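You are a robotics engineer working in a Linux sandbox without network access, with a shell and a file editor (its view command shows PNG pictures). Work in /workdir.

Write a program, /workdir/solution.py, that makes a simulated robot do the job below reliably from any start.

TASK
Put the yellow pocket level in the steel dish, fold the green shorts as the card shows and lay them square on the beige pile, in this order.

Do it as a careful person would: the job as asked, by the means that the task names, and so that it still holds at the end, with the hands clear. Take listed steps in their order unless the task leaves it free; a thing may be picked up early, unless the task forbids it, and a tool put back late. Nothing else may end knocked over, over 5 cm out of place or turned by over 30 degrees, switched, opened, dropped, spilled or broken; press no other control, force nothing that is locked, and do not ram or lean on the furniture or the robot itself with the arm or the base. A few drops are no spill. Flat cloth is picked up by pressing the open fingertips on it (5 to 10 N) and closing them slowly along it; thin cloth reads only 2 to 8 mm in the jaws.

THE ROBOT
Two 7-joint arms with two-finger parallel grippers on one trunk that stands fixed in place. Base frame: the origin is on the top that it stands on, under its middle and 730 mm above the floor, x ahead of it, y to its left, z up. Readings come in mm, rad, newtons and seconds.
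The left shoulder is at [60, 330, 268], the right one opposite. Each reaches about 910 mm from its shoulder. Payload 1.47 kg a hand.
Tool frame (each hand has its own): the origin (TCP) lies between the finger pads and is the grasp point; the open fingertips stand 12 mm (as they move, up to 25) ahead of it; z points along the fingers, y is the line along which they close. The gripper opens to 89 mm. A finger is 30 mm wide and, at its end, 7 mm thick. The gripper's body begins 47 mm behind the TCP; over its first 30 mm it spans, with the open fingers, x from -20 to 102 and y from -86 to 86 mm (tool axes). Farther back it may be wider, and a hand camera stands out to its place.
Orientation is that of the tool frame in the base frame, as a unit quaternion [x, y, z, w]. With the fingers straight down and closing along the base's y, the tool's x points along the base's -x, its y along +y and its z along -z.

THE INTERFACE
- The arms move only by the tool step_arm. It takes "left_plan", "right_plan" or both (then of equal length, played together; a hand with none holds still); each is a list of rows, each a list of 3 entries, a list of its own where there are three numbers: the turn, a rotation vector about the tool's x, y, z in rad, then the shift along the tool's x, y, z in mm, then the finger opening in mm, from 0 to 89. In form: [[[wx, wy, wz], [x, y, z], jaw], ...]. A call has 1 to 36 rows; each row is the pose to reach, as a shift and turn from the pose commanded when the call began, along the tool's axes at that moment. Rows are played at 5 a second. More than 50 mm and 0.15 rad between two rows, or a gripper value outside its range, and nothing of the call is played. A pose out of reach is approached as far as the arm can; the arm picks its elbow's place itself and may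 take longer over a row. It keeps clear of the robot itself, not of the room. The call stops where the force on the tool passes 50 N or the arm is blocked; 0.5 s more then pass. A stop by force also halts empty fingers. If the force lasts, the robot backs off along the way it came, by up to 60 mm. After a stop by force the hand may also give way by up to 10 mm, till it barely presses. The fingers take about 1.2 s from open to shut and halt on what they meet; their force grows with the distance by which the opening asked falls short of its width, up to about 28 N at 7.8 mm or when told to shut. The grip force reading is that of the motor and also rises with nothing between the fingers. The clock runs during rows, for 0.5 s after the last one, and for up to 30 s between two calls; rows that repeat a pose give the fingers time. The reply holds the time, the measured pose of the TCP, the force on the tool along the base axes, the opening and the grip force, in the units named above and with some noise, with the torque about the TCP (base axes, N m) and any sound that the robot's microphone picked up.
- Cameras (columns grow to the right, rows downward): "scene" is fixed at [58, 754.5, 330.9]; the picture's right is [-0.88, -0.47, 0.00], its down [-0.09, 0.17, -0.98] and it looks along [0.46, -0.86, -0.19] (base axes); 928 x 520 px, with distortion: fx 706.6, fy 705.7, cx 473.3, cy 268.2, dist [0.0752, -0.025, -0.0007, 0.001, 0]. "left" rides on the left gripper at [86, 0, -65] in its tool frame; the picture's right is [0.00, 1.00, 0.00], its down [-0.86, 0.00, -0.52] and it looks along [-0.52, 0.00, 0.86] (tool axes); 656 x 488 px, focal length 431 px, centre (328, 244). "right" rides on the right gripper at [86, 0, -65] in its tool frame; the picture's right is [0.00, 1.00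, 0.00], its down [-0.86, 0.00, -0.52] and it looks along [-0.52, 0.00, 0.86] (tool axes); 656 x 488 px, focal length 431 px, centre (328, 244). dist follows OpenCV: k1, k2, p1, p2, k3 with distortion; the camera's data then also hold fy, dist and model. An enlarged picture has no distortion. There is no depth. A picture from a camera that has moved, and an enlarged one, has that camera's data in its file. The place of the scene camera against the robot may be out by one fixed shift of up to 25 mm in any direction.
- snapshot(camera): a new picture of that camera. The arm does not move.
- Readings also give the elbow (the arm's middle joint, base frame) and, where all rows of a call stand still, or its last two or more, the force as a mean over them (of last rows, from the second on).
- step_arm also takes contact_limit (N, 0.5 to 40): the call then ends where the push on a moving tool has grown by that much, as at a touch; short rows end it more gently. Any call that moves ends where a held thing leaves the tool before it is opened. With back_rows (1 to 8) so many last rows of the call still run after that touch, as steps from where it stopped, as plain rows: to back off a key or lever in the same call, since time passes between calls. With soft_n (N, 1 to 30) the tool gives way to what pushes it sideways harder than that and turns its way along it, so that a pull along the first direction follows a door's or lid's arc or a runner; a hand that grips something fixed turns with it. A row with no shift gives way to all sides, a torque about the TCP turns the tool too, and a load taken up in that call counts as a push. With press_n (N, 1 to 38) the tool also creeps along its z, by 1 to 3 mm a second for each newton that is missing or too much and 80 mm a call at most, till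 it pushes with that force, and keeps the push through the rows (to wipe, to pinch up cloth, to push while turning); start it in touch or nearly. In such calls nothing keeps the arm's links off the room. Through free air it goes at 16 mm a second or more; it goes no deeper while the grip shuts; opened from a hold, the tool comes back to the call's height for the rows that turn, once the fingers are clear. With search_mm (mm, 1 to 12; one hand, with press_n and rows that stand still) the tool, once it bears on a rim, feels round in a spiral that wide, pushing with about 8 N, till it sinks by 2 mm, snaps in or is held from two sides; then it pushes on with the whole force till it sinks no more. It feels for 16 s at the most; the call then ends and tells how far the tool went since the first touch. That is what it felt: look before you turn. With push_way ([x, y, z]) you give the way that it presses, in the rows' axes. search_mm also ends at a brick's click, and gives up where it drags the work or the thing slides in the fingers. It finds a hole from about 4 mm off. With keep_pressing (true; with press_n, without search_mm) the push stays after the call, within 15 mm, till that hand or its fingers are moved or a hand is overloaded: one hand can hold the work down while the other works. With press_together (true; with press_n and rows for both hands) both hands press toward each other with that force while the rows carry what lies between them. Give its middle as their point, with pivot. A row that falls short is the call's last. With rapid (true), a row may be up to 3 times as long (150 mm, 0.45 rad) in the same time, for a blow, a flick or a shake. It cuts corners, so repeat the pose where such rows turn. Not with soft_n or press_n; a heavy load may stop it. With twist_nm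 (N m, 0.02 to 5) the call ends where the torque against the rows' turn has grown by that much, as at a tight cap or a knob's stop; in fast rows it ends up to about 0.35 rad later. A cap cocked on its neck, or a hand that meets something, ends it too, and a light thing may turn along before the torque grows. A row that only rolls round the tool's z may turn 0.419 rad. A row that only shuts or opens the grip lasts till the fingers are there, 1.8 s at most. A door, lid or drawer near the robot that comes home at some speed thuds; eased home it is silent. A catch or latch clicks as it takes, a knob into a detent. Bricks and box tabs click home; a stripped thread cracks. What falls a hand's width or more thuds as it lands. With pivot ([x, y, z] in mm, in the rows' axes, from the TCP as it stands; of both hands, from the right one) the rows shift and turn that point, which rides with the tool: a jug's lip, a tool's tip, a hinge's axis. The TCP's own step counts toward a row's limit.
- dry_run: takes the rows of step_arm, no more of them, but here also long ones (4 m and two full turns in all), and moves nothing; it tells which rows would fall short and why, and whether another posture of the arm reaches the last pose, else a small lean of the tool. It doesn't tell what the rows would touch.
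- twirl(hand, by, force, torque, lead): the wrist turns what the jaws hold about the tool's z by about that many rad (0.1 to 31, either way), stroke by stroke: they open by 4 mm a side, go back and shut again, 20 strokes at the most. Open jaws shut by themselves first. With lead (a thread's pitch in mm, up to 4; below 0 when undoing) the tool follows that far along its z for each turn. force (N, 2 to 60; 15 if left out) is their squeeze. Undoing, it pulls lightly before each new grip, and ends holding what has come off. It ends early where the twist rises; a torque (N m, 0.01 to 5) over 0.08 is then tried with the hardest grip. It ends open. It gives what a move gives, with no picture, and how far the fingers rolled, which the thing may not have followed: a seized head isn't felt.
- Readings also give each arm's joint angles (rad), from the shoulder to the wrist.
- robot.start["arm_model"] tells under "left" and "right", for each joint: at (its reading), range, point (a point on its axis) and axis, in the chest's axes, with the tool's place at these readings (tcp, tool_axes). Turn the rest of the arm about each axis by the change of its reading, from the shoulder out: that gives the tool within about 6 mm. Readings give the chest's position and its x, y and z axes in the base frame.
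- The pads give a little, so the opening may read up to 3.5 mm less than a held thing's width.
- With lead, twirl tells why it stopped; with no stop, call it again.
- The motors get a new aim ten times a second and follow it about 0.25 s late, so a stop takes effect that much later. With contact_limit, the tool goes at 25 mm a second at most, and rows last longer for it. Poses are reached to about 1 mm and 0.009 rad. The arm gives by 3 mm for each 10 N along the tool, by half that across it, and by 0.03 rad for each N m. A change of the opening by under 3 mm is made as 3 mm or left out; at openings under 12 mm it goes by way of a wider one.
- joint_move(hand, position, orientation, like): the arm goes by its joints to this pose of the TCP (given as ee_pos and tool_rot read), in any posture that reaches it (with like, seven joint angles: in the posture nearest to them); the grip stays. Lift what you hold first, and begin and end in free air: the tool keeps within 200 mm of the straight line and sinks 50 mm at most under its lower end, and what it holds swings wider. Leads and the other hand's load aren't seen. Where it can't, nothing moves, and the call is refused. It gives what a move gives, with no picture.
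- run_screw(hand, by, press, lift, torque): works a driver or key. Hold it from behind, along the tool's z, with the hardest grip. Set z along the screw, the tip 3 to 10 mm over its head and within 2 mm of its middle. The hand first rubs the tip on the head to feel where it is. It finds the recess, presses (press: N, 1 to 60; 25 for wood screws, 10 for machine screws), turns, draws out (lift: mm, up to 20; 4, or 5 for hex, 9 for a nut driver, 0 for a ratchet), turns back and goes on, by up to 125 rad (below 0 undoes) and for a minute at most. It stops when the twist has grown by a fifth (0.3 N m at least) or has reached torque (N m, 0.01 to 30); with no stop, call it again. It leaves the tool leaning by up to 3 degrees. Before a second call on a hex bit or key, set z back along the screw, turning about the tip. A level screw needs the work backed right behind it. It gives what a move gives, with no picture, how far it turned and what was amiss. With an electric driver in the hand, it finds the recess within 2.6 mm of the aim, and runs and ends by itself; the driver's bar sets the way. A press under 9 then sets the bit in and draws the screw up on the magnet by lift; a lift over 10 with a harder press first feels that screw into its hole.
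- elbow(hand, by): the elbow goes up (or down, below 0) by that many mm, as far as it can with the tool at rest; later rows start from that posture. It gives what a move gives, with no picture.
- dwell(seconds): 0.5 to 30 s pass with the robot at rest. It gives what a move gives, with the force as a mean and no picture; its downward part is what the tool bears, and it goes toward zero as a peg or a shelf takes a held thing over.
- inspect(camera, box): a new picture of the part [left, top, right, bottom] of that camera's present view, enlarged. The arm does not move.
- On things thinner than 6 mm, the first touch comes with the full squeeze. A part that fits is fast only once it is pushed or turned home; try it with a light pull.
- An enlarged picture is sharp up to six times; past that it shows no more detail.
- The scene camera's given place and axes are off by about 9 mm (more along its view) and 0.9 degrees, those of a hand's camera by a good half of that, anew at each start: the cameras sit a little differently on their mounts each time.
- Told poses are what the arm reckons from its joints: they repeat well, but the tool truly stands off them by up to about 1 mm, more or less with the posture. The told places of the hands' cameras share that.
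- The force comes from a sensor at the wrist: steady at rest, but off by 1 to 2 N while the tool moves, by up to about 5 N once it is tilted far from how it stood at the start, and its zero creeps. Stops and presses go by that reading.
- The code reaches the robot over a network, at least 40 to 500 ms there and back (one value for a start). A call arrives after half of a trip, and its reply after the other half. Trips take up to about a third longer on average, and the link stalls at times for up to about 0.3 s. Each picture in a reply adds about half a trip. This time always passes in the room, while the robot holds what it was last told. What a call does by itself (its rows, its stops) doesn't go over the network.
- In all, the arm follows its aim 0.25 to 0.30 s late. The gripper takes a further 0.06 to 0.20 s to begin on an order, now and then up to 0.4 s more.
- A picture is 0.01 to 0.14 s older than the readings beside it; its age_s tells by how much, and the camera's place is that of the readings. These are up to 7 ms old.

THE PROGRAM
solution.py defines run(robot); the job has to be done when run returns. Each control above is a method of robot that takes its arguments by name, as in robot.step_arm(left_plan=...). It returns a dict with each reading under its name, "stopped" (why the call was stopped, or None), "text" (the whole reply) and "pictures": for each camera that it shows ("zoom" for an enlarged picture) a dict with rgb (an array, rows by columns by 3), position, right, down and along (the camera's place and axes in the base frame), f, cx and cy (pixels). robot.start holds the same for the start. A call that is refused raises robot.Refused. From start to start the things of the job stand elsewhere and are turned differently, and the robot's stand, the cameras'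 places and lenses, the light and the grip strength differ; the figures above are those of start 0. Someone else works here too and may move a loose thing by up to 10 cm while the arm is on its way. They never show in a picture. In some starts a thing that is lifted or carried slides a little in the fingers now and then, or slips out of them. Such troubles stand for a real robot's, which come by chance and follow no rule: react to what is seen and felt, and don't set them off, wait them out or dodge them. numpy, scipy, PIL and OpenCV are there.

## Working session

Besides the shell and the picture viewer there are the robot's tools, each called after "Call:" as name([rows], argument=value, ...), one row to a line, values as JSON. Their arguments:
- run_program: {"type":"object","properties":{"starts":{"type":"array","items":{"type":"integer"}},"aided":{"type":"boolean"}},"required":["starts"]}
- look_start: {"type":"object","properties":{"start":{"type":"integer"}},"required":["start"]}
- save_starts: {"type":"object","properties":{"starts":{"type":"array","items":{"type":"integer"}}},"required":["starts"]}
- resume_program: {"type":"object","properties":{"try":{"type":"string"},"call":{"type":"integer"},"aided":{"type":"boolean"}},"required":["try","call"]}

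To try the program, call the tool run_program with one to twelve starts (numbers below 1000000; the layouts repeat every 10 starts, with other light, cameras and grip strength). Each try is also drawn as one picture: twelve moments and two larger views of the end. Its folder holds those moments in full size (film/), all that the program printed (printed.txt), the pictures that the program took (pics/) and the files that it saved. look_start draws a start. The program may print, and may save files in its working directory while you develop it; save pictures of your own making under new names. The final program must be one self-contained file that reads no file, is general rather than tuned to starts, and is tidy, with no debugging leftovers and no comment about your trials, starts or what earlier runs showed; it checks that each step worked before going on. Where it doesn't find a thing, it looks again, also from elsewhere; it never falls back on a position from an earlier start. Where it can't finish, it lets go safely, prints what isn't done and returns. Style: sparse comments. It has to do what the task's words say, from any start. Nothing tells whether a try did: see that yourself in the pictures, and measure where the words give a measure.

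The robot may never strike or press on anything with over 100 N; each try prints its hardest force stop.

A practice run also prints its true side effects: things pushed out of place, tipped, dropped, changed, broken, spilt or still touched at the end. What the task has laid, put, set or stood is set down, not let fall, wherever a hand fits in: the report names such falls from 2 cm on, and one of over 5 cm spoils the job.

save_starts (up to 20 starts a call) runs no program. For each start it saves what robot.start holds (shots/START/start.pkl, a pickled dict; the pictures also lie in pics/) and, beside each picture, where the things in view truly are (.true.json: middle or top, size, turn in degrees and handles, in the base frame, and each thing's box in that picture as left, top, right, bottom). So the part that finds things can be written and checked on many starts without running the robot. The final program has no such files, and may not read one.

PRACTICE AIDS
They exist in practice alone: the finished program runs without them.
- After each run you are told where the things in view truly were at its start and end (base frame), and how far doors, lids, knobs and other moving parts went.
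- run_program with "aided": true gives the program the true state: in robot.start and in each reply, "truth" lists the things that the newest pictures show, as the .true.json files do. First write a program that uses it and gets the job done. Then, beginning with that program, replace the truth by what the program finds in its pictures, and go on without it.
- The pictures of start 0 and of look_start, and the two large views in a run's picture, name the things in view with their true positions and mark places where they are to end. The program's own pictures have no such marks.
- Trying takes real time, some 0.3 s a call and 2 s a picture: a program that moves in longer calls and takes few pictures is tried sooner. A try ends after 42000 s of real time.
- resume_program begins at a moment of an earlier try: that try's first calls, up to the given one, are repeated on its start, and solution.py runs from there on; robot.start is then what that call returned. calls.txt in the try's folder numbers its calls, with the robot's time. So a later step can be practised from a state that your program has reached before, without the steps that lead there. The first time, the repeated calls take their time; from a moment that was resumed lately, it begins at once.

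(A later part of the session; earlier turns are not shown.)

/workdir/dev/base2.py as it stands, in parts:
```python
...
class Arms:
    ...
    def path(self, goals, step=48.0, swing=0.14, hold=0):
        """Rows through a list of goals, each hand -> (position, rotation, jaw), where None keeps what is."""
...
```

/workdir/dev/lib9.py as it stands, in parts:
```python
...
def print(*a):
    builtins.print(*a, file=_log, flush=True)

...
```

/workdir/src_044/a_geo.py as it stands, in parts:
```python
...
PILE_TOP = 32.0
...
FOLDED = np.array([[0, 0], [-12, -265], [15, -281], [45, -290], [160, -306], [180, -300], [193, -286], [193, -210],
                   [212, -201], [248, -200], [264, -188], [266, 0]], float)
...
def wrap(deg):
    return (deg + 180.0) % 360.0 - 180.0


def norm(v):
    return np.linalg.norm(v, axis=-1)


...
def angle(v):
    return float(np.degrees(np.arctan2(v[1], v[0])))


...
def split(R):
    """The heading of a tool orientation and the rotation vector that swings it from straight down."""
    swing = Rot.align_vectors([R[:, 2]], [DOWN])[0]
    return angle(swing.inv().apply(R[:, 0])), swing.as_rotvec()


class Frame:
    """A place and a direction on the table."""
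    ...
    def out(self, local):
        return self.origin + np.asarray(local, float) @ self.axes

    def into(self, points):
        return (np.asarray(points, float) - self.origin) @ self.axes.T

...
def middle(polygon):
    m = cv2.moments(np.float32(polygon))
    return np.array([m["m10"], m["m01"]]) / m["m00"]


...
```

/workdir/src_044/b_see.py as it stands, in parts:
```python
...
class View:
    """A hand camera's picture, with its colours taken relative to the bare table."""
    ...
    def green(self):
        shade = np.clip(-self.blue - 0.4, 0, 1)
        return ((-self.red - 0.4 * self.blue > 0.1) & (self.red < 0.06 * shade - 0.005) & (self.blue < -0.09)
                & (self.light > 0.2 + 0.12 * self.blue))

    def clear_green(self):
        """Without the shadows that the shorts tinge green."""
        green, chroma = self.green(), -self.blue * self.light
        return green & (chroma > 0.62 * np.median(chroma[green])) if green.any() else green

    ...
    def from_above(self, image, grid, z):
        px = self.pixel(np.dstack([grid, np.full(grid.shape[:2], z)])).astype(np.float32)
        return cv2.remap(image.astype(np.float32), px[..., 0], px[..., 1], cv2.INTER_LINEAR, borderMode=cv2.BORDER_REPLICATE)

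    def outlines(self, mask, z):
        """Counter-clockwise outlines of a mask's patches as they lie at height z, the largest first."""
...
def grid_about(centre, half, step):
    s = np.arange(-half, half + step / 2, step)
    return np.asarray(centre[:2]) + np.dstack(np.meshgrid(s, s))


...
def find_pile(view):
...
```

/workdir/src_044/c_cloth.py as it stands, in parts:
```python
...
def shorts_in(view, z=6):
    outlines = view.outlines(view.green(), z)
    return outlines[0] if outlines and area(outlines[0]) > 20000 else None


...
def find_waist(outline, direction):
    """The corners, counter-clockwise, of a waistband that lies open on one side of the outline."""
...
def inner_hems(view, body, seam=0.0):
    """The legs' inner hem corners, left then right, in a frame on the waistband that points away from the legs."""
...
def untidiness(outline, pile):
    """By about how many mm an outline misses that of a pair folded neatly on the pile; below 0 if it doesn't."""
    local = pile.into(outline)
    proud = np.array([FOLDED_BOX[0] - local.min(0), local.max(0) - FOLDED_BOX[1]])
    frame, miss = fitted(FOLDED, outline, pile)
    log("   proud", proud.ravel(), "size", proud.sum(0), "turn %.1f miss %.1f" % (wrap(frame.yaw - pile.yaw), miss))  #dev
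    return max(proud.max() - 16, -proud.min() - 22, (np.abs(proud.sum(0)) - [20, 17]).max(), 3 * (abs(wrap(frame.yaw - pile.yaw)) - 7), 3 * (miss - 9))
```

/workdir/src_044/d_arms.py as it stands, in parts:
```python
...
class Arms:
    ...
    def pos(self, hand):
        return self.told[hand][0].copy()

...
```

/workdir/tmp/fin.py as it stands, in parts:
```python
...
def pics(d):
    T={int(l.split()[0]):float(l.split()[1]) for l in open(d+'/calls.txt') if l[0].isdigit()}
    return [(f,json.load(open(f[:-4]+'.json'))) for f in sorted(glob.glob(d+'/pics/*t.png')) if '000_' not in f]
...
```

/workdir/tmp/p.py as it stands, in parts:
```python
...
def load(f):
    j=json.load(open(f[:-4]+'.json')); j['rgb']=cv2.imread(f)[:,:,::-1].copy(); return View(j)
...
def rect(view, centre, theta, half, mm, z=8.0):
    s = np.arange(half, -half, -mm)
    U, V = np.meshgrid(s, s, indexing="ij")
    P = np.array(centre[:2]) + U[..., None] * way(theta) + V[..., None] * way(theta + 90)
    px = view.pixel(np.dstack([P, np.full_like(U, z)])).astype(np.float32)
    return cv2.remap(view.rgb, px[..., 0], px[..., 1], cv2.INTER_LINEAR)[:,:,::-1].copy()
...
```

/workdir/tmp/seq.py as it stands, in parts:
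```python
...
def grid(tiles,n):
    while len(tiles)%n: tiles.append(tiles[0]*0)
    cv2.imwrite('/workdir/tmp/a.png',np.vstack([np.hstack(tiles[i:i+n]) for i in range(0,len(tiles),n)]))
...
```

```bash
cd /workdir && cat > tmp/hm.py <<'EOF'
exec(open('/workdir/tmp/seq.py').read().split("if __name__=='__main__':\n    tiles=[]\n    for d in sorted(glob.glob(f'/workdir/runs/{sys.argv[1]}_start*')):\n        P")[0])
def views(d):
    tints={'left':[],'right':[]}; out={}
    for f,j in pics(d):
        hand='left' if 'left' in f[-9:] else 'right'
        j=dict(j); j['rgb']=cv2.imread(f)[:,:,::-1].copy(); j['position']=np.array(j['position'])
        v=View(j,(0,0),tints[hand])
        if v.pos[2]>400: tints[hand].append(v.tint)
        out[int(os.path.basename(f)[:3])]=v
    return out
if __name__=='__main__':
  tiles=[]
  for s,ns in ((244,(133,232)),(254,(290,428)),(241,(134,)),(243,(132,))):
    Vs=views(f'/workdir/runs/044_start{s}')
    for n in ns:
        if n not in Vs: n=max(k for k in Vs if k<=n+3 and abs(Vs[k].pos[2]-680)<9)
        v=Vs[n]; o=shorts_in(v,6); w=next(filter(None,(find_waist(o,a) for a in (0,-35,35))))
        b=Frame((w[0].point+w[1].point)/2,angle(w[1].point-w[0].point)-90)
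        print(s,n,inner_hems(v,b).ravel())
        im=v.rgb[:,:,::-1].copy()
        for m,col in ((v.green(),(0,0,255)),(v.clear_green(),(255,255,0))):
            cv2.drawContours(im,cv2.findContours(cv2.morphologyEx(m.astype(np.uint8),cv2.MORPH_OPEN,np.ones((3,3))),cv2.RETR_EXTERNAL,cv2.CHAIN_APPROX_NONE)[0],-1,col,1)
        tiles.append(im)
  grid(tiles,3)
EOF
python3 tmp/hm.py
```

```text
244 133 [-532.   24. -432.   -4.]
244 232 [-386.    6. -436.  -36.]
254 290 [-456.    8. -444.  -62.]
254 428 [-454.    8. -444.  -54.]
241 134 [-434.   48. -434.  -22.]
243 130 [-428.   -8. -408.  -24.]
```

View /workdir/tmp/a.png

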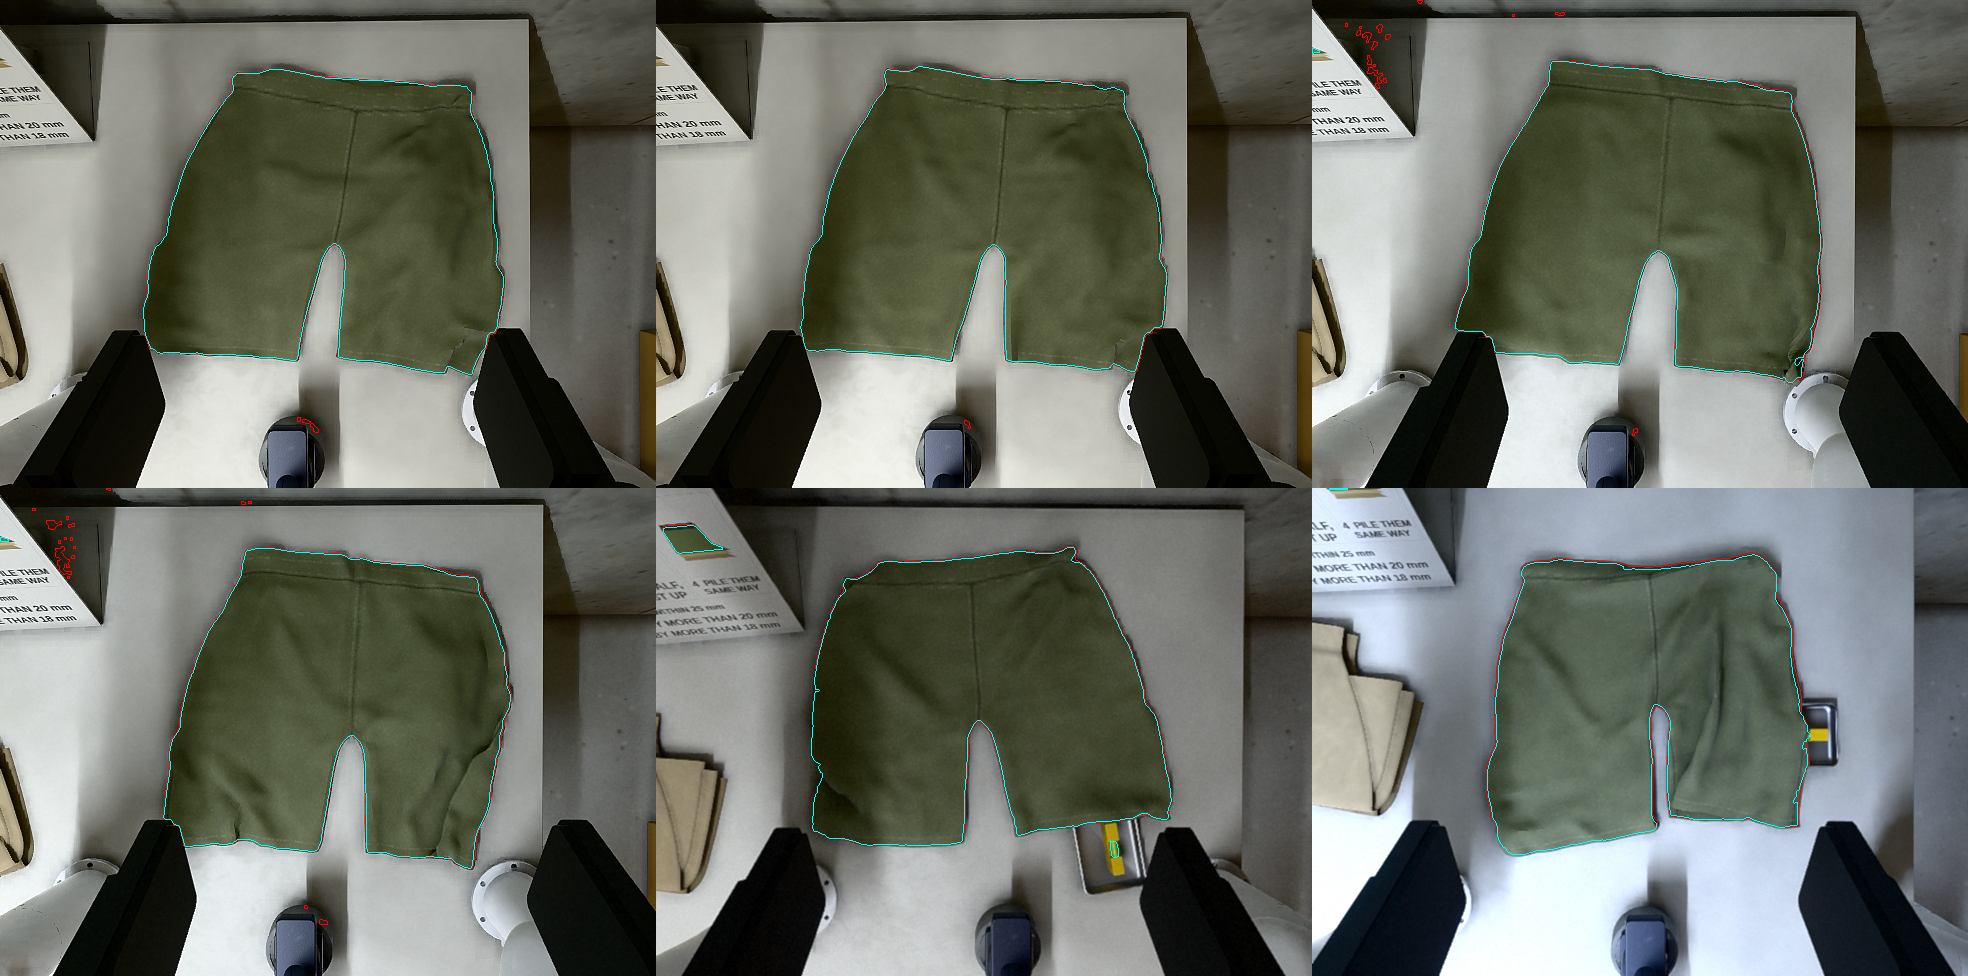

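```bash
cd /workdir; for a in "244 133 156" "244 232 282" "241 134 171" "247 131 168" "254 290 350" "245 143 180"; do set -- $a; echo == $1; grep -v dry_run runs/044_start$1/calls.txt | grep -E '^[0-9]' | awk -v a=$2 -v b=$3 '{n++; d=$2-p; p=$2} n>=a && n<=b {printf "%d:%s:%.1f ", n,substr($4,1,4),d}'; echo; done; sed -n 292,310p src/f_job.py
```

```text
== 244
133:step:4.9 134:step:1.7 135:step:4.4 136:step:2.3 137:step:1.7 138:join:3.8 139:snap:0.4 140:join:2.9 141:step:1.5 142:snap:0.8 143:step:3.1 144:step:1.6 145:step:1.5 146:step:9.4 147:step:4.6 148:step:2.5 149:step:4.4 150:step:2.3 151:step:1.6 152:join:2.9 153:join:3.2 154:snap:0.4 155:join:2.5 156:join:3.8 
== 244
232:join:4.0 233:snap:0.3 234:join:2.6 235:step:1.5 236:step:2.3 237:step:1.4 238:step:2.5 239:step:1.3 240:step:2.5 241:step:1.3 242:step:2.7 243:step:1.4 244:step:2.7 245:step:1.3 246:step:2.1 247:step:1.4 248:step:1.5 249:join:2.3 250:snap:0.3 251:join:2.8 252:join:2.3 253:snap:0.4 254:step:1.7 
== 241
134:step:8.2 135:step:0.8 136:join:3.1 137:snap:0.1 138:join:3.1 139:step:1.2 140:snap:0.2 141:step:1.4 142:step:1.2 143:step:4.3 144:step:4.2 145:step:1.5 146:step:4.2 147:step:1.9 148:step:1.3 149:join:3.4 150:snap:0.1 151:join:2.2 152:step:1.3 153:snap:0.2 154:step:1.5 155:step:1.3 156:step:1.2 157:step:4.5 158:step:4.3 159:step:1.0 160:step:2.2 161:step:4.1 162:step:2.1 163:step:1.2 164:join:2.4 165:join:2.8 166:snap:0.1 167:join:2.6 168:join:3.1 169:step:2.1 170:snap:0.2 171:snap:0.2 
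== 247
131:step:4.5 132:step:3.3 133:step:2.4 134:step:1.1 135:step:2.0 136:step:2.7 137:step:2.2 138:join:2.7 139:join:3.2 140:snap:0.2 141:join:2.9 142:step:2.3 143:step:2.1 144:step:1.2 145:step:2.5 146:step:1.2 147:step:2.5 148:step:1.2 149:step:2.7 150:step:1.2 151:step:2.7 152:step:1.2 153:step:2.3 154:step:1.2 155:step:2.0 156:join:2.1 157:snap:0.3 158:join:2.5 159:step:1.4 160:snap:0.3 161:step:1.7 
== 254
290:step:6.7 291:join:3.9 292:snap:0.3 293:join:2.6 294:step:1.4 295:snap:0.4 296:step:1.7 297:step:1.4 298:step:1.3 299:step:4.4 300:step:4.8 301:step:2.3 302:step:4.2 303:step:2.0 304:step:1.3 305:join:3.5 306:snap:0.2 307:join:2.8 308:step:1.4 309:snap:0.4 310:step:1.7 311:step:1.4 312:step:5.2 313:step:4.3 314:step:2.3 315:step:4.2 316:step:2.2 317:step:1.3 318:join:2.9 319:join:3.4 320:snap:0.2 321:join:3.0 322:join:3.5 323:step:2.1 324:snap:0.5 325:snap:0.3 326:step:1.5 327:step:1.4 328:step:6.0 329:step:4.3 330:step:1.2 331:step:1.1 332:step:2.4 333:step:4.4 334:step:2.1 335:step:1.5 336:join:1.9 337:join:3.7 338:snap:0.2 339:join:2.9 340:join:2.7 341:step:1.4 342:step:1.4 343:step:1.4 344:step:1.4 345:step:1.7 346:step:1.0 347:step:1.6 348:join:2.8 349:join:2.9 350:step:1.2 
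== 245
143:step:7.9 144:join:3.0 145:snap:0.1 146:join:3.3 147:step:1.2 148:snap:0.3 149:step:1.5 150:step:1.2 151:step:4.6 152:step:4.3 153:step:1.4 154:step:4.0 155:step:2.0 156:step:1.4 157:join:3.5 158:snap:0.1 159:step:1.9 160:step:1.2 161:join:2.3 162:join:2.0 163:step:1.2 164:snap:0.2 165:step:1.7 166:step:14.4 167:step:8.3 168:step:2.4 169:join:3.1 170:snap:0.1 171:join:2.2 172:step:1.2 173:snap:0.5 174:step:1.5 175:step:1.2 176:step:5.1 177:step:4.4 178:step:1.1 179:step:1.4 180:step:4.0 
    def spacing(self):
        return norm(self.arms.pos("left") - self.arms.pos("right"))

    def hang_and_lay(self, make_lay, span, most, step):
        """Lifts the cloth with both hands, draws them apart till it is taut, and lays it down."""
        frame = self.room_for(make_lay(most))
        self.carry(frame, make_lay(span).stations[:1])
        self.arms.take_stock(HANDS)
        while span < most:
            tension = (self.arms.force("right") - self.arms.force("left")) @ unit(self.arms.pos("left") - self.arms.pos("right")) / 2
            if tension > 1.1:
                break
            span = min(span + step, most)
            self.carry(frame, make_lay(span).stations[:1])
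        glance(self)  #dev
        self.carry(frame, make_lay(span).stations[1:2], 36)
        self.carry(frame, make_lay(span).stations[2:], 40)
        return frame
```

```bash
cd /workdir && cat > tmp/cl.py <<'EOF'
import sys,glob,os
def show(run,s,a,b):
    d=f'/workdir/runs/{run}_start{s}'
    C=[l.split() for l in open(d+'/calls.txt') if l[0].isdigit()]
    P=[int(os.path.basename(f)[:3]) for f in sorted(glob.glob(d+'/pics/*.png')) if '000_' not in f]
    S=[i for i,c in enumerate(C) if c[3]=='snapshot']
    m=dict(zip(P,S)); inv={v:k for k,v in m.items()}
    print('==',s,len(P),len(S),' '.join((f'[{inv[i]}]' if i in inv else C[i][3][0]+'%.1f'%(float(C[i][1])-float(C[i-1][1]))) for i in range(m[a],m[b]+1)))
for a in eval(sys.argv[1]): show(*a)
EOF
python3 tmp/cl.py "[('044',244,133,156),('044',244,232,282),('044',241,134,171),('044',247,131,168),('044',254,290,350),('044',254,428,486),('044',245,143,180)]"
```

```text
== 244 40 40 [133] j2.4 j3.6 s1.7 d0.4 s1.5 s1.6 s1.5 s5.3 d0.8 s2.9 s1.3 s2.3 s3.7 s2.5 s1.8 j3.2 j3.9 [154] j6.8 [156]
== 244 40 40 [232] j2.5 s1.5 d0.4 s1.4 s1.5 s1.5 s2.2 s1.1 s1.8 j1.3 s1.3 d0.3 [246] s1.5 j3.0 j2.9 s1.6 d0.3 s1.4 s1.5 s1.4 s2.2 s1.1 s1.7 j3.1 j3.2 s1.3 d0.4 [263] j4.5 s1.5 d0.3 s1.4 s1.5 s10.1 d0.7 s2.9 s2.3 s3.8 s3.0 s1.9 j3.9 j4.1 [279] j6.9 [282]
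== 241 86 86 [134] j2.7 j2.5 s1.3 d0.1 s1.1 s1.2 s1.3 s1.9 s0.8 s1.5 j2.5 j2.7 s1.1 d0.1 [150] j3.6 s1.4 d0.1 s1.2 s1.2 s10.1 d0.4 s2.7 s2.9 s3.4 s2.3 s1.6 j2.8 j3.5 [168] j6.4 [171]
== 247 26 26 [131] j3.1 j2.9 s1.5 d0.3 s1.2 s1.5 s1.4 s2.2 s1.1 s1.6 j2.9 j2.7 s1.2 d0.3 [148] j3.5 s1.6 d0.3 s2.0 s1.5 s1.4 s5.1 d0.6 s2.8 s2.3 s3.6 s3.3 s1.8 j3.1 j3.2 [166] j6.2 [168]
== 254 70 70 [290] j2.9 j2.7 s1.9 d0.3 s1.1 s1.4 s1.4 s1.9 s1.0 s1.5 j2.9 j2.9 s1.2 d0.2 [306] j3.4 s1.5 d0.2 s1.3 s1.4 s6.0 d0.5 s2.8 s2.1 s3.6 s3.0 s1.7 j3.1 j3.8 [322] j6.6 [324] j2.0 j2.6 s1.3 d0.2 s1.2 s1.4 s1.3 s1.4 s10.6 s2.5 d0.3 d0.2 s5.0 s3.1 s5.1 s1.0 s1.9 s2.6 s2.1 s2.0 s2.4 j3.5 j4.0 [350]
== 254 70 70 [428] j2.9 j2.7 s1.4 d0.2 s1.2 s1.4 s1.4 s1.7 s1.0 s1.6 j2.8 j2.9 s1.2 d0.2 [443] j3.7 s1.3 d0.2 s1.4 s1.3 s9.2 d0.6 s2.7 s2.2 s4.1 s2.8 s1.7 j3.0 j3.8 [459] j6.9 [461] j2.1 j2.7 s1.3 d0.2 s1.3 s1.4 s1.4 s1.4 s4.7 s2.6 d0.2 d0.3 s4.3 s3.2 s4.2 s1.0 s2.0 s2.5 s2.2 s2.2 s2.6 j2.8 j4.0 [486]Traceback (most recent call last):
  File "/workdir/tmp/cl.py", line 9, in <module>
    for a in eval(sys.argv[1]): show(*a)
                                ~~~~^^^^
  File "/workdir/tmp/cl.py", line 8, in show
    print('==',s,len(P),len(S),' '.join((f'[{inv[i]}]' if i in inv else C[i][3][0]+'%.1f'%(float(C[i][1])-float(C[i-1][1]))) for i in range(m[a],m[b]+1)))
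                                                                                                                                            ~^^^
KeyError: 143
```

```bash
cd /workdir && for d in runs/0[2-4]*_start*; do [ -f $d/log.txt ] || continue; s=$(grep -oE "^== k[0-9]+[A-Z]" $d/log.txt | sed 's/.*\(.\)$/\1/' | tr -d '\n'); case $s in *CC*) echo "${d##*/} $s"; grep -E "^== k[0-9]+C|^spread" $d/log.txt | cut -c1-130 | head -12;; esac; done | head -150
```

```text
026_start121 ATBTBHCTBTBHCCCA
== k07C t=235.7 real=4455 area 129981
== k13C t=412.2 real=8601 area 161347
spread (618,17,-0.4) area 161347 widths [183.8 196.3 193.3 219.5] hems [-432.   60. -442.  -16.]
== k14C t=453.0 real=9393 area 161646
spread (612,15,-4.7) area 161646 widths [197.  189.8 213.8 200.1] hems [-430.   38. -422.  -46.]
== k15C t=493.5 real=10067 area 181613
spread (620,21,-1.1) area 181613 widths [272.2 182.9 305.7 196.3] hems [-426.   32. -418.  -56.]
026_start123 ATBHCDFFACCCT
== k05C t=199.1 real=3569 area 185845
spread (600,-12,-1.7) area 185845 widths [201.  238.6 221.7 255.7] hems [-446.   -6. -436.  -68.]
== k10C t=378.4 real=7216 area 129302
spread (593,-36,-1.9) area 129302 widths [ 92.7 272.   38.3 291.6] hems None
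== k11C t=421.0 real=8247 area 138479
spread (587,-23,-4.6) area 138479 widths [ 42.8 252.8  10.6 255.6] hems None
== k12C t=464.1 real=9069 area 140200
026_start124 ATBATBHCTBHCCC
== k08C t=272.2 real=5768 area 188607
== k12C t=403.7 real=8733 area 177077
spread (572,-90,-9.3) area 177077 widths [244.2 185.8 244.7 197.8] hems [-442.   14. -434.  -38.]
== k13C t=447.8 real=9595 area 177232
spread (583,-99,-10.2) area 177232 widths [250.4 191.7 253.2 199.7] hems [-438.   24. -436.  -36.]
== k14C t=484.6 real=10154 area 177774
spread (590,-90,-7.1) area 177774 widths [248.7 195.2 255.2 202.7] hems [-436.   28. -432.  -38.]
026_start129 ATBTBHCDFFACCCT
== k07C t=239.3 real=4423 area 209418
spread (591,64,11.3) area 209418 widths [264.4 246.5 267.  272.7] hems [-456.   18. -456.  -46.]
== k12C t=412.7 real=7537 area 81888
spread (585,42,9.2) area 81888 widths [ 36.7 241.2   0.    0. ] hems None
== k13C t=455.2 real=8509 area 86981
spread (586,88,9.8) area 86981 widths [109.8 205.2   0.    0. ] hems None
== k14C t=498.3 real=9371 area 90129
026_start132 ATBHCCCCCACCCCC
== k05C t=233.2 real=3923 area 181682
spread (576,-53,-9.1) area 181682 widths [198.1 240.2 206.5 264.7] hems [-442.   10. -438.  -64.]
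== k06C t=276.4 real=4709 area 178743
spread (586,-58,-9.5) area 178743 widths [195.4 247.8 194.9 273.3] hems [-440.   18. -432.  -64.]
== k07C t=320.2 real=5547 area 180024
spread (581,-50,-8.4) area 180024 widths [194.1 252.  190.6 277.6] hems [-430.   20. -426.  -56.]
== k08C t=366.3 real=6485 area 180059
spread (581,-43,-8.1) area 180059 widths [193.4 252.7 187.5 275.7] hems [-426.   16. -422.  -52.]
== k09C t=408.6 real=7224 area 178654
spread (587,-66,-9.0) area 178654 widths [194.  252.6 188.8 275.7] hems [-426.   16. -422.  -50.]
== k11C t=457.9 real=8089 area 181333
spread (587,-49,-9.4) area 181333 widths [199.8 250.9 193.1 273.3] hems [-428.   12. -422.  -54.]
029_start141 ATBTBHCCCCDFFA
== k07C t=247.7 real=5010 area 150710
spread (617,22,2.3) area 150710 widths [258.3 105.1 252.4  45.5] hems None
== k08C t=288.5 real=5923 area 158918
spread (609,-8,0.6) area 158918 widths [265.2 114.2 235.3  55.9] hems None
== k09C t=331.9 real=6678 area 162329
== k10C t=373.2 real=7291 area 172331
spread (628,9,-4.8) area 172331 widths [185.9 235.3 200.6 250.4] hems [-434.  -10. -412.  -48.]
029_start145 ATBHCCTA
== k05C t=218.8 real=3934 area 186565
== k06C t=266.5 real=5000 area 151557
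041_start216 ATACCATBHCDATBH
== k04C t=160.3 real=2967 area 97041
spread (604,-9,-5.5) area 97041 widths [141.6 196.7   0.    0. ] hems None
== k05C t=199.8 real=3778 area 111636
spread (622,60,6.5) area 111636 widths [196.2 189.9  82.4 114.1] hems None
== k10C t=341.4 real=6682 area 205388
spread (619,37,-2.8) area 205388 widths [275.3 235.5 302.  257.9] hems [-456.   12. -428.  -66.]
```

```bash
cd /workdir && cat > tmp/pu.py <<'EOF'
exec(open('/workdir/tmp/hm.py').read().split("if __name__=='__main__':\n  tiles")[0])
import pickle
def pile_under(view, guess):
    """Where the pile stands, from what shows of it and of the table round the shorts."""
    grid = grid_about(middle(FOLDED), 210, 5.0)
    beige = view.beige() & (view.red > 0.06) & (view.blue < -0.2)
    table = (np.abs(view.red) < 0.06) & (np.abs(view.blue) < 0.12) & (view.light > 0.5)
    shown, bare = (grid[view.from_above(mask, guess.out(grid), PILE_TOP) > 0.9] for mask in (beige, table))
    contour = np.float32(FOLDED)
    def depth(p, points):
        return np.array([cv2.pointPolygonTest(contour, (float(x), float(y)), True) for x, y in Frame(p[:2], p[2]).into(points)])
    shown, bare = shown[depth([0,0,0], shown) > -50] if len(shown) else shown, bare[depth([0,0,0], bare) > -50]
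    def miss(p):
        return np.r_[np.minimum(depth(p, shown) + 3, 0), np.maximum(depth(p, bare) - 5, 0), 0.5 * (Frame(p[:2], p[2]).out(FOLDED[::3]) - FOLDED[::3]).ravel()/2]
    p = least_squares(miss, np.zeros(3), loss="soft_l1", f_scale=4.0, x_scale=[1, 1, 0.3], diff_step=None, max_nfev=40).x
    return Frame(guess.out(p[:2]), guess.yaw + p[2]), shown, bare
if __name__=='__main__':
  cases=[]
  for run in ('039','041','043','044'):
    for d in sorted(glob.glob(f'/workdir/runs/{run}_start*')):
        Vs=views(d); pile=None; fresh=0; names={int(os.path.basename(f)[:3]):f for f,j in pics(d)}
        for n,v in Vs.items():
            if 'left' not in names[n][-9:]: continue
            if abs(v.pos[2]-590)<5:
                p=find_pile(v)
                if p and cases and cases[-1][0]==d: cases[-1][4]=cases[-1][4] or p
                pile=p or pile; fresh=1
            elif abs(v.pos[2]-558)<7 and pile and fresh:
                fresh=0; cases.append([d,n,v,pile,None])
  pickle.dump([(d,n,v.__dict__,(p.origin,p.yaw),q and (q.origin,q.yaw)) for d,n,v,p,q in cases],open('/workdir/tmp/fcases.pkl','wb'))
  print(len(cases))
EOF
python3 tmp/pu.py
cat > tmp/pu2.py <<'EOF'
exec(open('/workdir/tmp/pu.py').read().split("if __name__=='__main__':\n  cases")[0])
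tiles=[]
for d,n,vd,p,q in pickle.load(open('/workdir/tmp/fcases.pkl','rb')):
    v=View.__new__(View); v.__dict__.update(vd); p=Frame(*p); q=q and Frame(*q); t0=time.time()
    e,shown,bare=pile_under(v,p); o=v.outlines(v.clear_green(),44)[0]
    rel=lambda f:'%5.0f %4.0f %5.1f'%(*(p.into(f.out([130,-150]))-[130,-150]),wrap(f.yaw-p.yaw))
    print(d[-12:-9],d[-3:],n,'est',rel(e),'| next',rel(q) if q else ' '*16,'| untidy %5.1f -> %5.1f'%(untidiness(o,p),untidiness(o,e)),'%.1fs'%(time.time()-t0))
    im=rect(v,p.out([130,-150]),p.yaw,220,1.6,32); px=lambda P:((220-(P-[130,-150])[:,::-1])/1.6).round().astype(np.int32)
    for a in px(shown): cv2.circle(im,tuple(map(int,a)),0,(0,0,255),1)
    cv2.polylines(im,[px(p.into(e.out(FOLDED)))],True,(255,80,0),1); cv2.putText(im,f'{d[-3:]} {n}',(3,14),0,0.5,(0,0,255),1)
    tiles.append(im)
grid(tiles,8)
EOF
python3 tmp/pu2.py
```

```text
51
039 180 191 est     0   -0   0.0 | next                  | untidy -10.3 -> -10.3 0.0s
039 181 196 est    -0   -0   0.0 | next                  | untidy  -1.2 ->  -1.2 0.0s
039 182 227 est     0    0   0.0 | next                  | untidy   8.0 ->   8.0 0.0s
039 183 190 est    -0    0   0.0 | next                  | untidy  39.6 ->  39.6 0.0s
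039 184 272 est     0    0   0.0 | next                  | untidy   5.3 ->   5.3 0.0s
039 185 192 est     0    0   0.0 | next                  | untidy   0.1 ->   0.1 0.0s
039 186 209 est     0    0   0.0 | next                  | untidy   5.1 ->   5.1 0.1s
039 187 194 est     0    0   0.0 | next                  | untidy   1.2 ->   1.2 0.0s
039 189 258 est    -0   -0   0.0 | next                  | untidy   2.6 ->   2.6 0.0s
039 194 195 est     0    0   0.0 | next                  | untidy  27.1 ->  27.1 0.0s
039 196 193 est     0    0   0.0 | next                  | untidy   4.7 ->   4.7 0.0s
041 200 190 est     0    0   0.0 | next                  | untidy  -4.6 ->  -4.6 0.0s
041 202 209 est     0   -0   0.0 | next                  | untidy  17.0 ->  17.0 0.1s
041 203 195 est     0    0   0.0 | next                  | untidy   2.1 ->   2.1 0.0s
041 204 200 est    -0    0   0.0 | next                  | untidy   2.9 ->   2.9 0.0s
041 205 211 est     0    0   0.0 | next                  | untidy   9.4 ->   9.4 0.0s
041 206 193 est     0    0   0.0 | next                  | untidy  -3.1 ->  -3.1 0.0s
041 207 194 est    -0   -0   0.0 | next                  | untidy  -0.8 ->  -0.8 0.0s
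041 208 191 est     0   -0   0.0 | next                  | untidy  -8.1 ->  -8.1 0.0s
041 209 190 est     0    0   0.0 | next                  | untidy  -1.6 ->  -1.6 0.1s
043 220 194 est     0    0   0.0 | next                  | untidy  -7.3 ->  -7.3 0.0s
043 221 193 est     0    0   0.0 | next                  | untidy  -1.3 ->  -1.3 0.0s
043 222 190 est    -0    0   0.0 | next                  | untidy  21.7 ->  21.7 0.0s
043 223 188 est     0   -0   0.0 | next                  | untidy  -5.3 ->  -5.3 0.0s
043 224 192 est     0    0   0.0 | next                  | untidy   7.1 ->   7.1 0.0s
043 225 189 est     0    0   0.0 | next                  | untidy  -7.6 ->  -7.6 0.0s
043 226 197 est     0    0   0.0 | next                  | untidy  -6.5 ->  -6.5 0.0s
043 227 189 est     0    0   0.0 | next                  | untidy  -6.8 ->  -6.8 0.0s
043 229 191 est    -0    0   0.0 | next                  | untidy  -5.0 ->  -5.0 0.0s
043 232 199 est    -0    0   0.0 | next                  | untidy  -8.9 ->  -8.9 0.0s
043 233 191 est     0    0   0.0 | next                  | untidy  -2.6 ->  -2.6 0.0s
044 240 206 est     0    0   0.0 | next                  | untidy  -4.2 ->  -4.2 0.0s
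044 241 461 est    -7   18   5.2 | next   -12   20  11.0 | untidy   1.1 ->   3.8 0.3s
044 241 590 est     7   13   6.1 | next     0   18   9.2 | untidy  -2.7 ->   6.3 0.4s
044 241 723 est     1    3   1.2 | next                  | untidy  -1.1 ->  -2.8 0.2s
044 242 189 est     0   -0   0.0 | next                  | untidy  -7.1 ->  -7.1 0.0s
044 243 296 est    -0   -0   0.0 | next                  | untidy  -3.7 ->  -3.7 0.0s
044 244 305 est     0    0   0.0 | next                  | untidy   2.7 ->   2.7 0.0s
044 245 376 est    -0   -0   0.0 | next    -0    0  -0.1 | untidy   5.7 ->   5.7 0.0s
044 245 650 est     0    0   0.0 | next                  | untidy  -0.4 ->  -0.4 0.0s
044 246 190 est    -0   -0   0.0 | next     0    0  -0.1 | untidy   6.2 ->   6.2 0.1s
044 246 411 est     0   -0   0.0 | next                  | untidy  -0.7 ->  -0.7 0.0s
044 247 191 est     0    0   0.0 | next                  | untidy  -6.5 ->  -6.5 0.0s
044 248 196 est    -0    0   0.0 | next    -1    0  -0.1 | untidy  21.6 ->  21.6 0.0s
044 248 329 est    -0    0   0.0 | next                  | untidy   1.0 ->   1.0 0.0s
044 249 216 est    -0   -0   0.0 | next                  | untidy  -3.0 ->  -3.0 0.0s
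044 254 192 est     0    0   0.0 | next    -5    3   1.5 | untidy   2.1 ->   2.1 0.0s
044 254 350 est    -0   -0   0.0 | next     0    0  -0.0 | untidy  64.0 ->  64.0 0.1s
044 254 486 est     0    0   0.0 | next   -24   22   5.6 | untidy   6.3 ->   6.3 0.0s
044 254 642 est    -0   -0   0.0 | next                  | untidy  -0.6 ->  -0.6 0.0s
044 258 275 est    -0   -0  -0.0 | next                  | untidy   5.4 ->   5.4 0.1s
```

View /workdir/tmp/a.png

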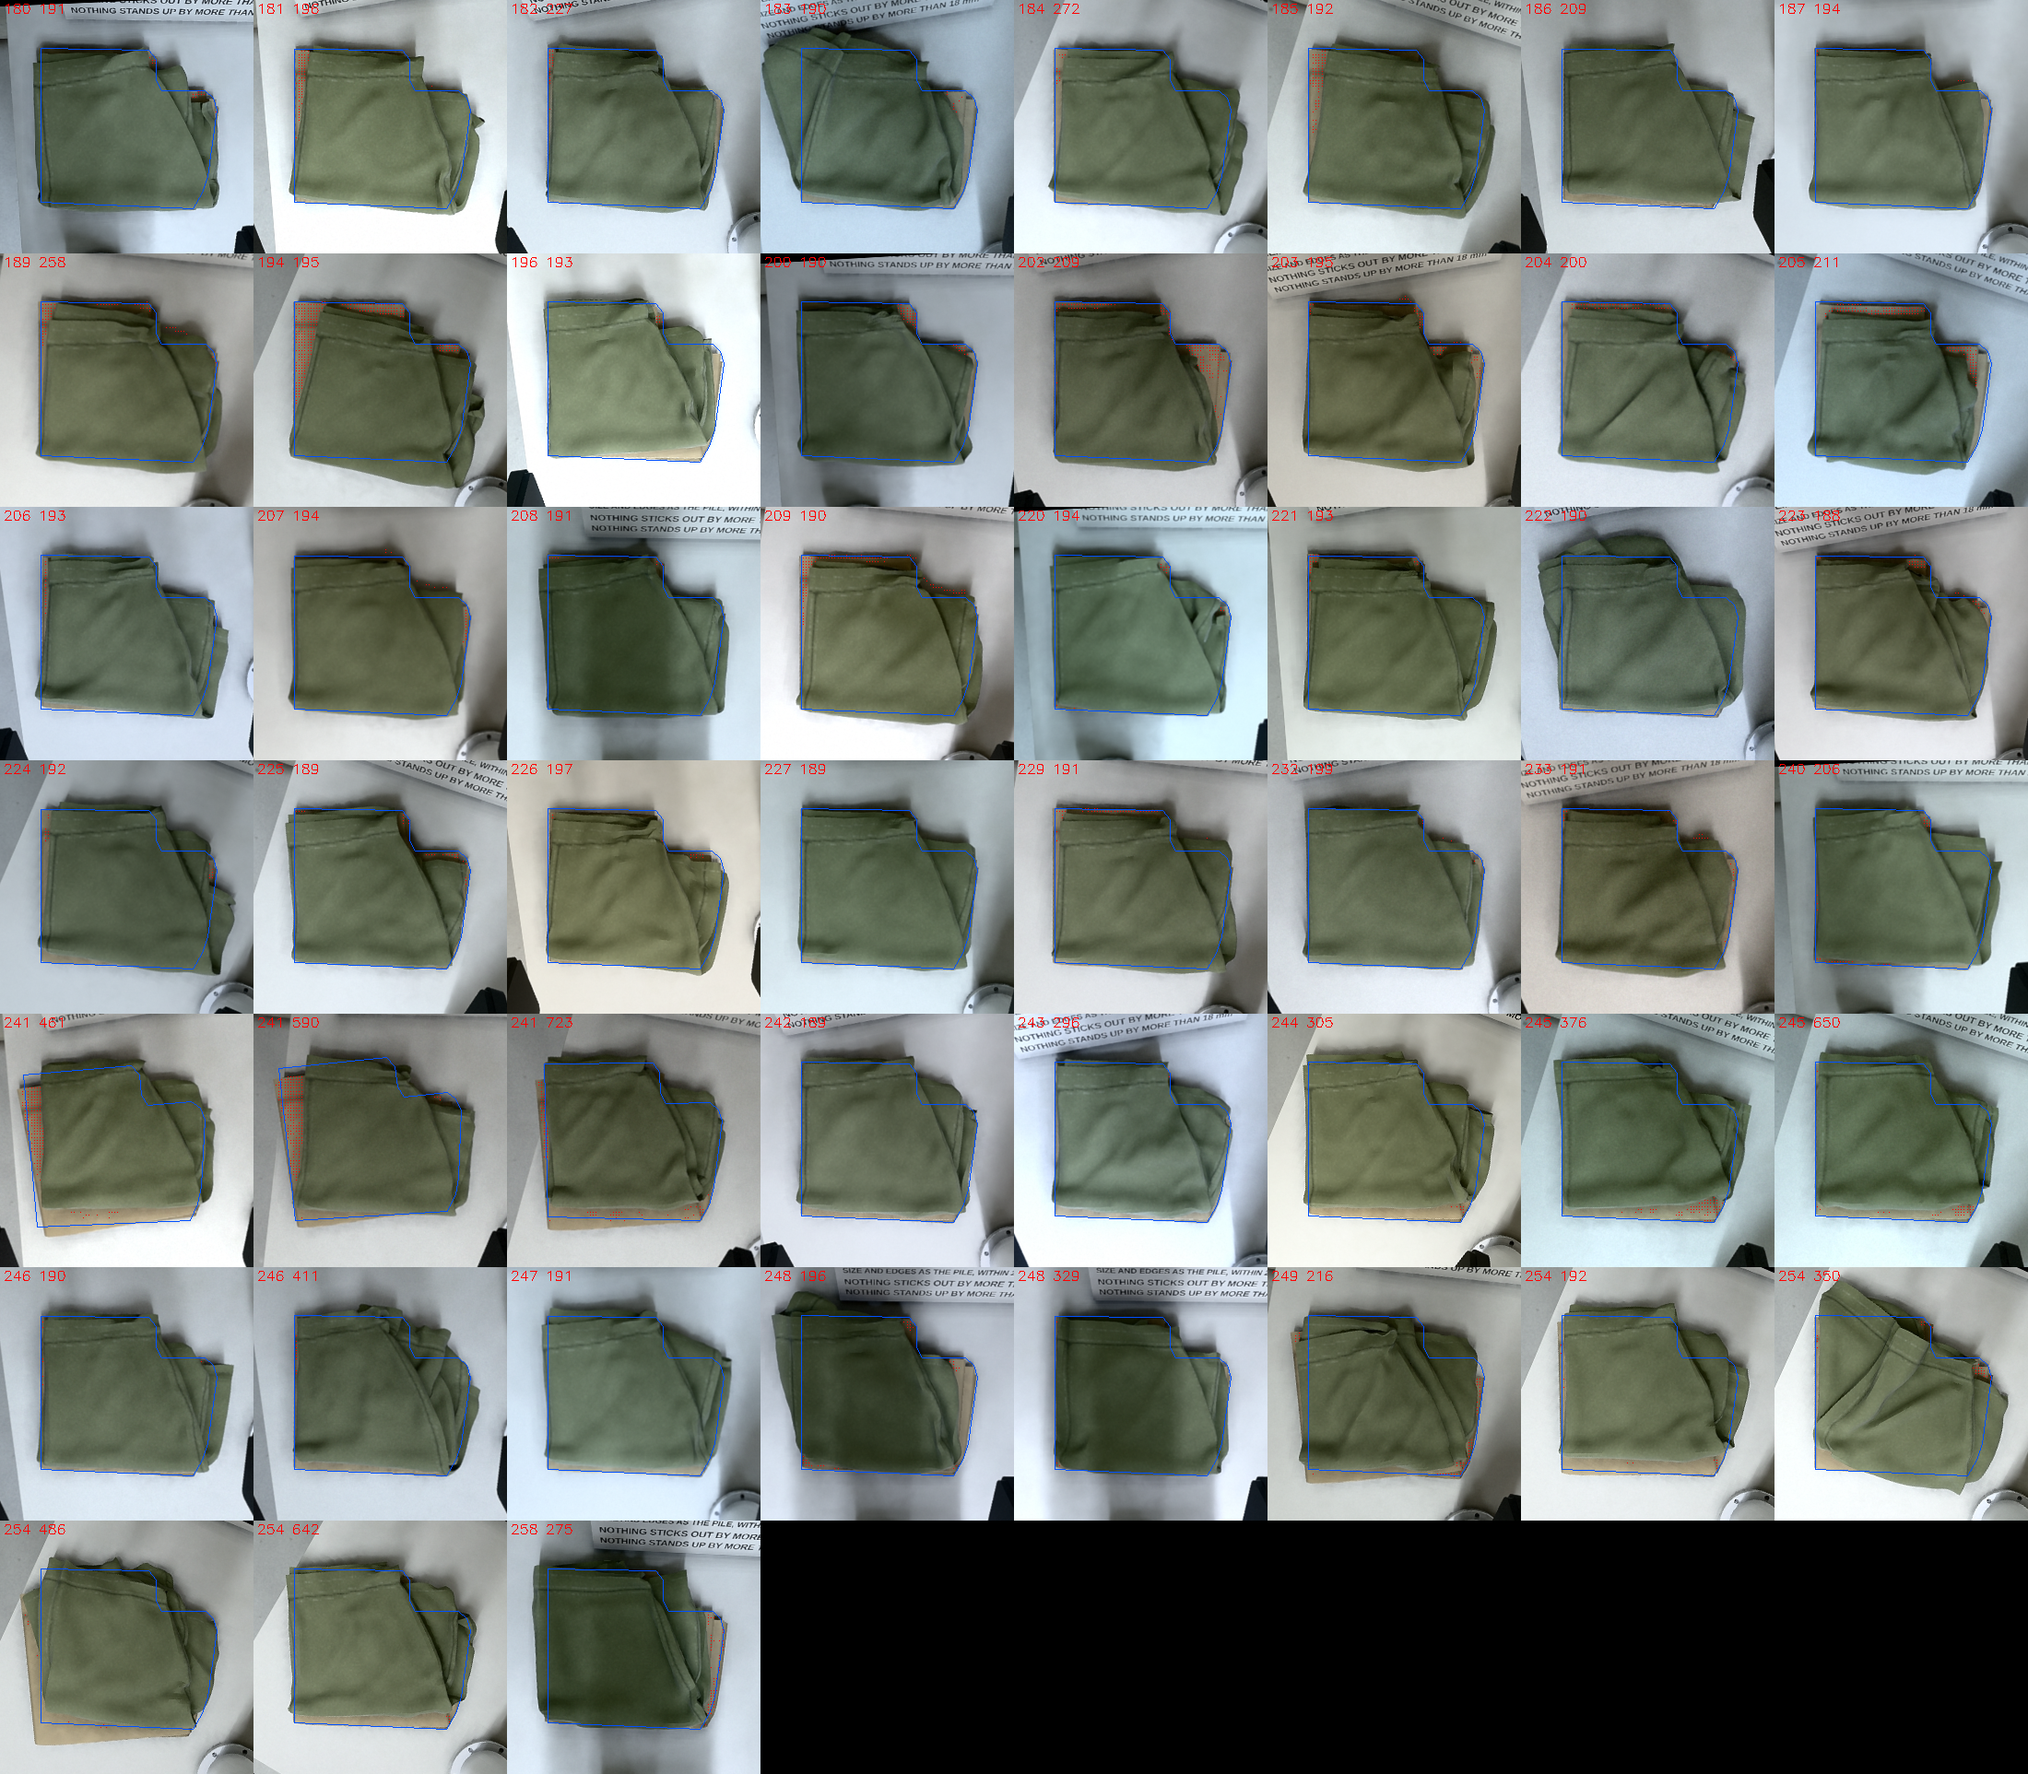

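```bash
cd /workdir && cat > tmp/pu3.py <<'EOF'
exec(open('/workdir/tmp/pu.py').read().split("if __name__=='__main__':\n  cases")[0])
def depth_in(polygon, points):
    contour = np.float32(polygon)
    return np.array([cv2.pointPolygonTest(contour, (float(x), float(y)), True) for x, y in points])

def pile_under(view, guess, L=0.4, K=0.12, S=4):
    grid = grid_about(middle(FOLDED), 220, 6.0)
    rim = np.abs(depth_in(FOLDED, grid.reshape(-1, 2))).reshape(grid.shape[:2]) < 55
    masks = view.beige() & (view.light > L), (np.hypot(view.red, view.blue) < 0.08) & (view.light > 0.5)
    shown, bare = (grid[rim & (view.from_above(mask, guess.out(grid), PILE_TOP) > 0.9)] for mask in masks)
    def miss(p):
        shape = Frame(p[:2], p[2]).out(FOLDED)
        return np.r_[np.minimum(depth_in(shape, shown) + 2, 0), np.maximum(depth_in(shape, bare) - 4, 0), K * (shape - FOLDED).ravel()]
    p = least_squares(miss, np.zeros(3), loss="soft_l1", f_scale=S, x_scale=[1, 1, 0.3], diff_step=None, max_nfev=40, jac=lambda p: np.array([(miss(p+d)-miss(p-d))/(2*d.sum()) for d in np.diag([1,1,0.3])]).T).x
    return Frame(guess.out(p[:2]), guess.yaw + p[2]), shown, bare
tiles=[]; kw=eval(sys.argv[1])
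for d,n,vd,p,q in pickle.load(open('/workdir/tmp/fcases.pkl','rb')):
    v=View.__new__(View); v.__dict__.update(vd); p=Frame(*p); q=q and Frame(*q); t0=time.time()
    e,shown,bare=pile_under(v,p,**kw); o=v.outlines(v.clear_green(),44)[0]
    rel=lambda f:'%5.0f %4.0f %5.1f'%(*(p.into(f.out([130,-150]))-[130,-150]),wrap(f.yaw-p.yaw))
    moved=norm(e.out(FOLDED)-p.out(FOLDED)).max()
    if moved>2 or q or d[-3:] in('249','254'):
        print(d[-12:-9],d[-3:],n,'est',rel(e),'| next',rel(q) if q else ' '*16,'| untidy %5.1f -> %5.1f'%(untidiness(o,p),untidiness(o,e)),'%.1fs'%(time.time()-t0))
        im=rect(v,p.out([130,-150]),p.yaw,220,1.1,32); px=lambda P:((220-(P-[130,-150])[:,::-1])/1.1).round().astype(np.int32)
        for a in px(shown): cv2.circle(im,tuple(map(int,a)),1,(0,0,255),-1)
        cv2.polylines(im,[px(p.into(e.out(FOLDED)))],True,(255,80,0),1); cv2.putText(im,f'{d[-3:]} {n}',(3,14),0,0.5,(0,0,255),1)
        tiles.append(im)
grid(tiles,5)
EOF
python3 tmp/pu3.py "dict()"
```

```text
039 181 196 est     3   -6  -0.3 | next                  | untidy  -1.2 ->  -3.6 0.2s
039 185 192 est     9   -7  -0.1 | next                  | untidy   0.1 ->   9.0 0.3s
039 189 258 est     5    0   2.6 | next                  | untidy   2.6 ->  10.8 0.2s
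039 196 193 est    -1    2  -0.2 | next                  | untidy   4.7 ->   4.2 0.3s
041 203 195 est     4    3   0.8 | next                  | untidy   2.1 ->   4.7 0.2s
041 207 194 est    -7   -6   2.3 | next                  | untidy  -0.8 ->   0.0 0.3s
041 209 190 est    -8   -9   3.3 | next                  | untidy  -1.6 ->  -2.1 0.3s
043 226 197 est    -1    2  -0.2 | next                  | untidy  -6.5 ->  -6.5 0.2s
043 229 191 est    10    4   4.0 | next                  | untidy  -5.0 ->   9.0 0.3s
044 241 461 est   -14   19   8.3 | next   -12   20  11.0 | untidy   1.1 ->   7.4 0.3s
044 241 590 est    -2   17   6.3 | next     0   18   9.2 | untidy  -2.7 ->   8.7 0.3s
044 241 723 est   -10    9   3.9 | next                  | untidy  -1.1 ->   7.9 0.5s
044 242 189 est     5    2  -0.3 | next                  | untidy  -7.1 ->  -7.2 0.2s
044 245 376 est    -0   -0   0.0 | next    -0    0  -0.1 | untidy   5.7 ->   5.7 0.1s
044 246 190 est    -0   -0   0.0 | next     0    0  -0.1 | untidy   6.2 ->   6.2 0.1s
044 248 196 est    -0    0   0.0 | next    -1    0  -0.1 | untidy  21.6 ->  21.6 0.1s
044 249 216 est   -14   10   6.1 | next                  | untidy  -3.0 ->   8.2 0.3s
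044 254 192 est    -3    0   1.0 | next    -5    3   1.5 | untidy   2.1 ->   5.0 0.2s
044 254 350 est     6    3   2.1 | next     0    0  -0.0 | untidy  64.0 ->  71.4 0.2s
044 254 486 est   -21   20   5.7 | next   -24   22   5.6 | untidy   6.3 ->  30.2 0.3s
044 254 642 est    -0   -0   0.0 | next                  | untidy  -0.6 ->  -0.6 0.0s
044 258 275 est     0   -3  -0.7 | next                  | untidy   5.4 ->   8.1 0.2s
```

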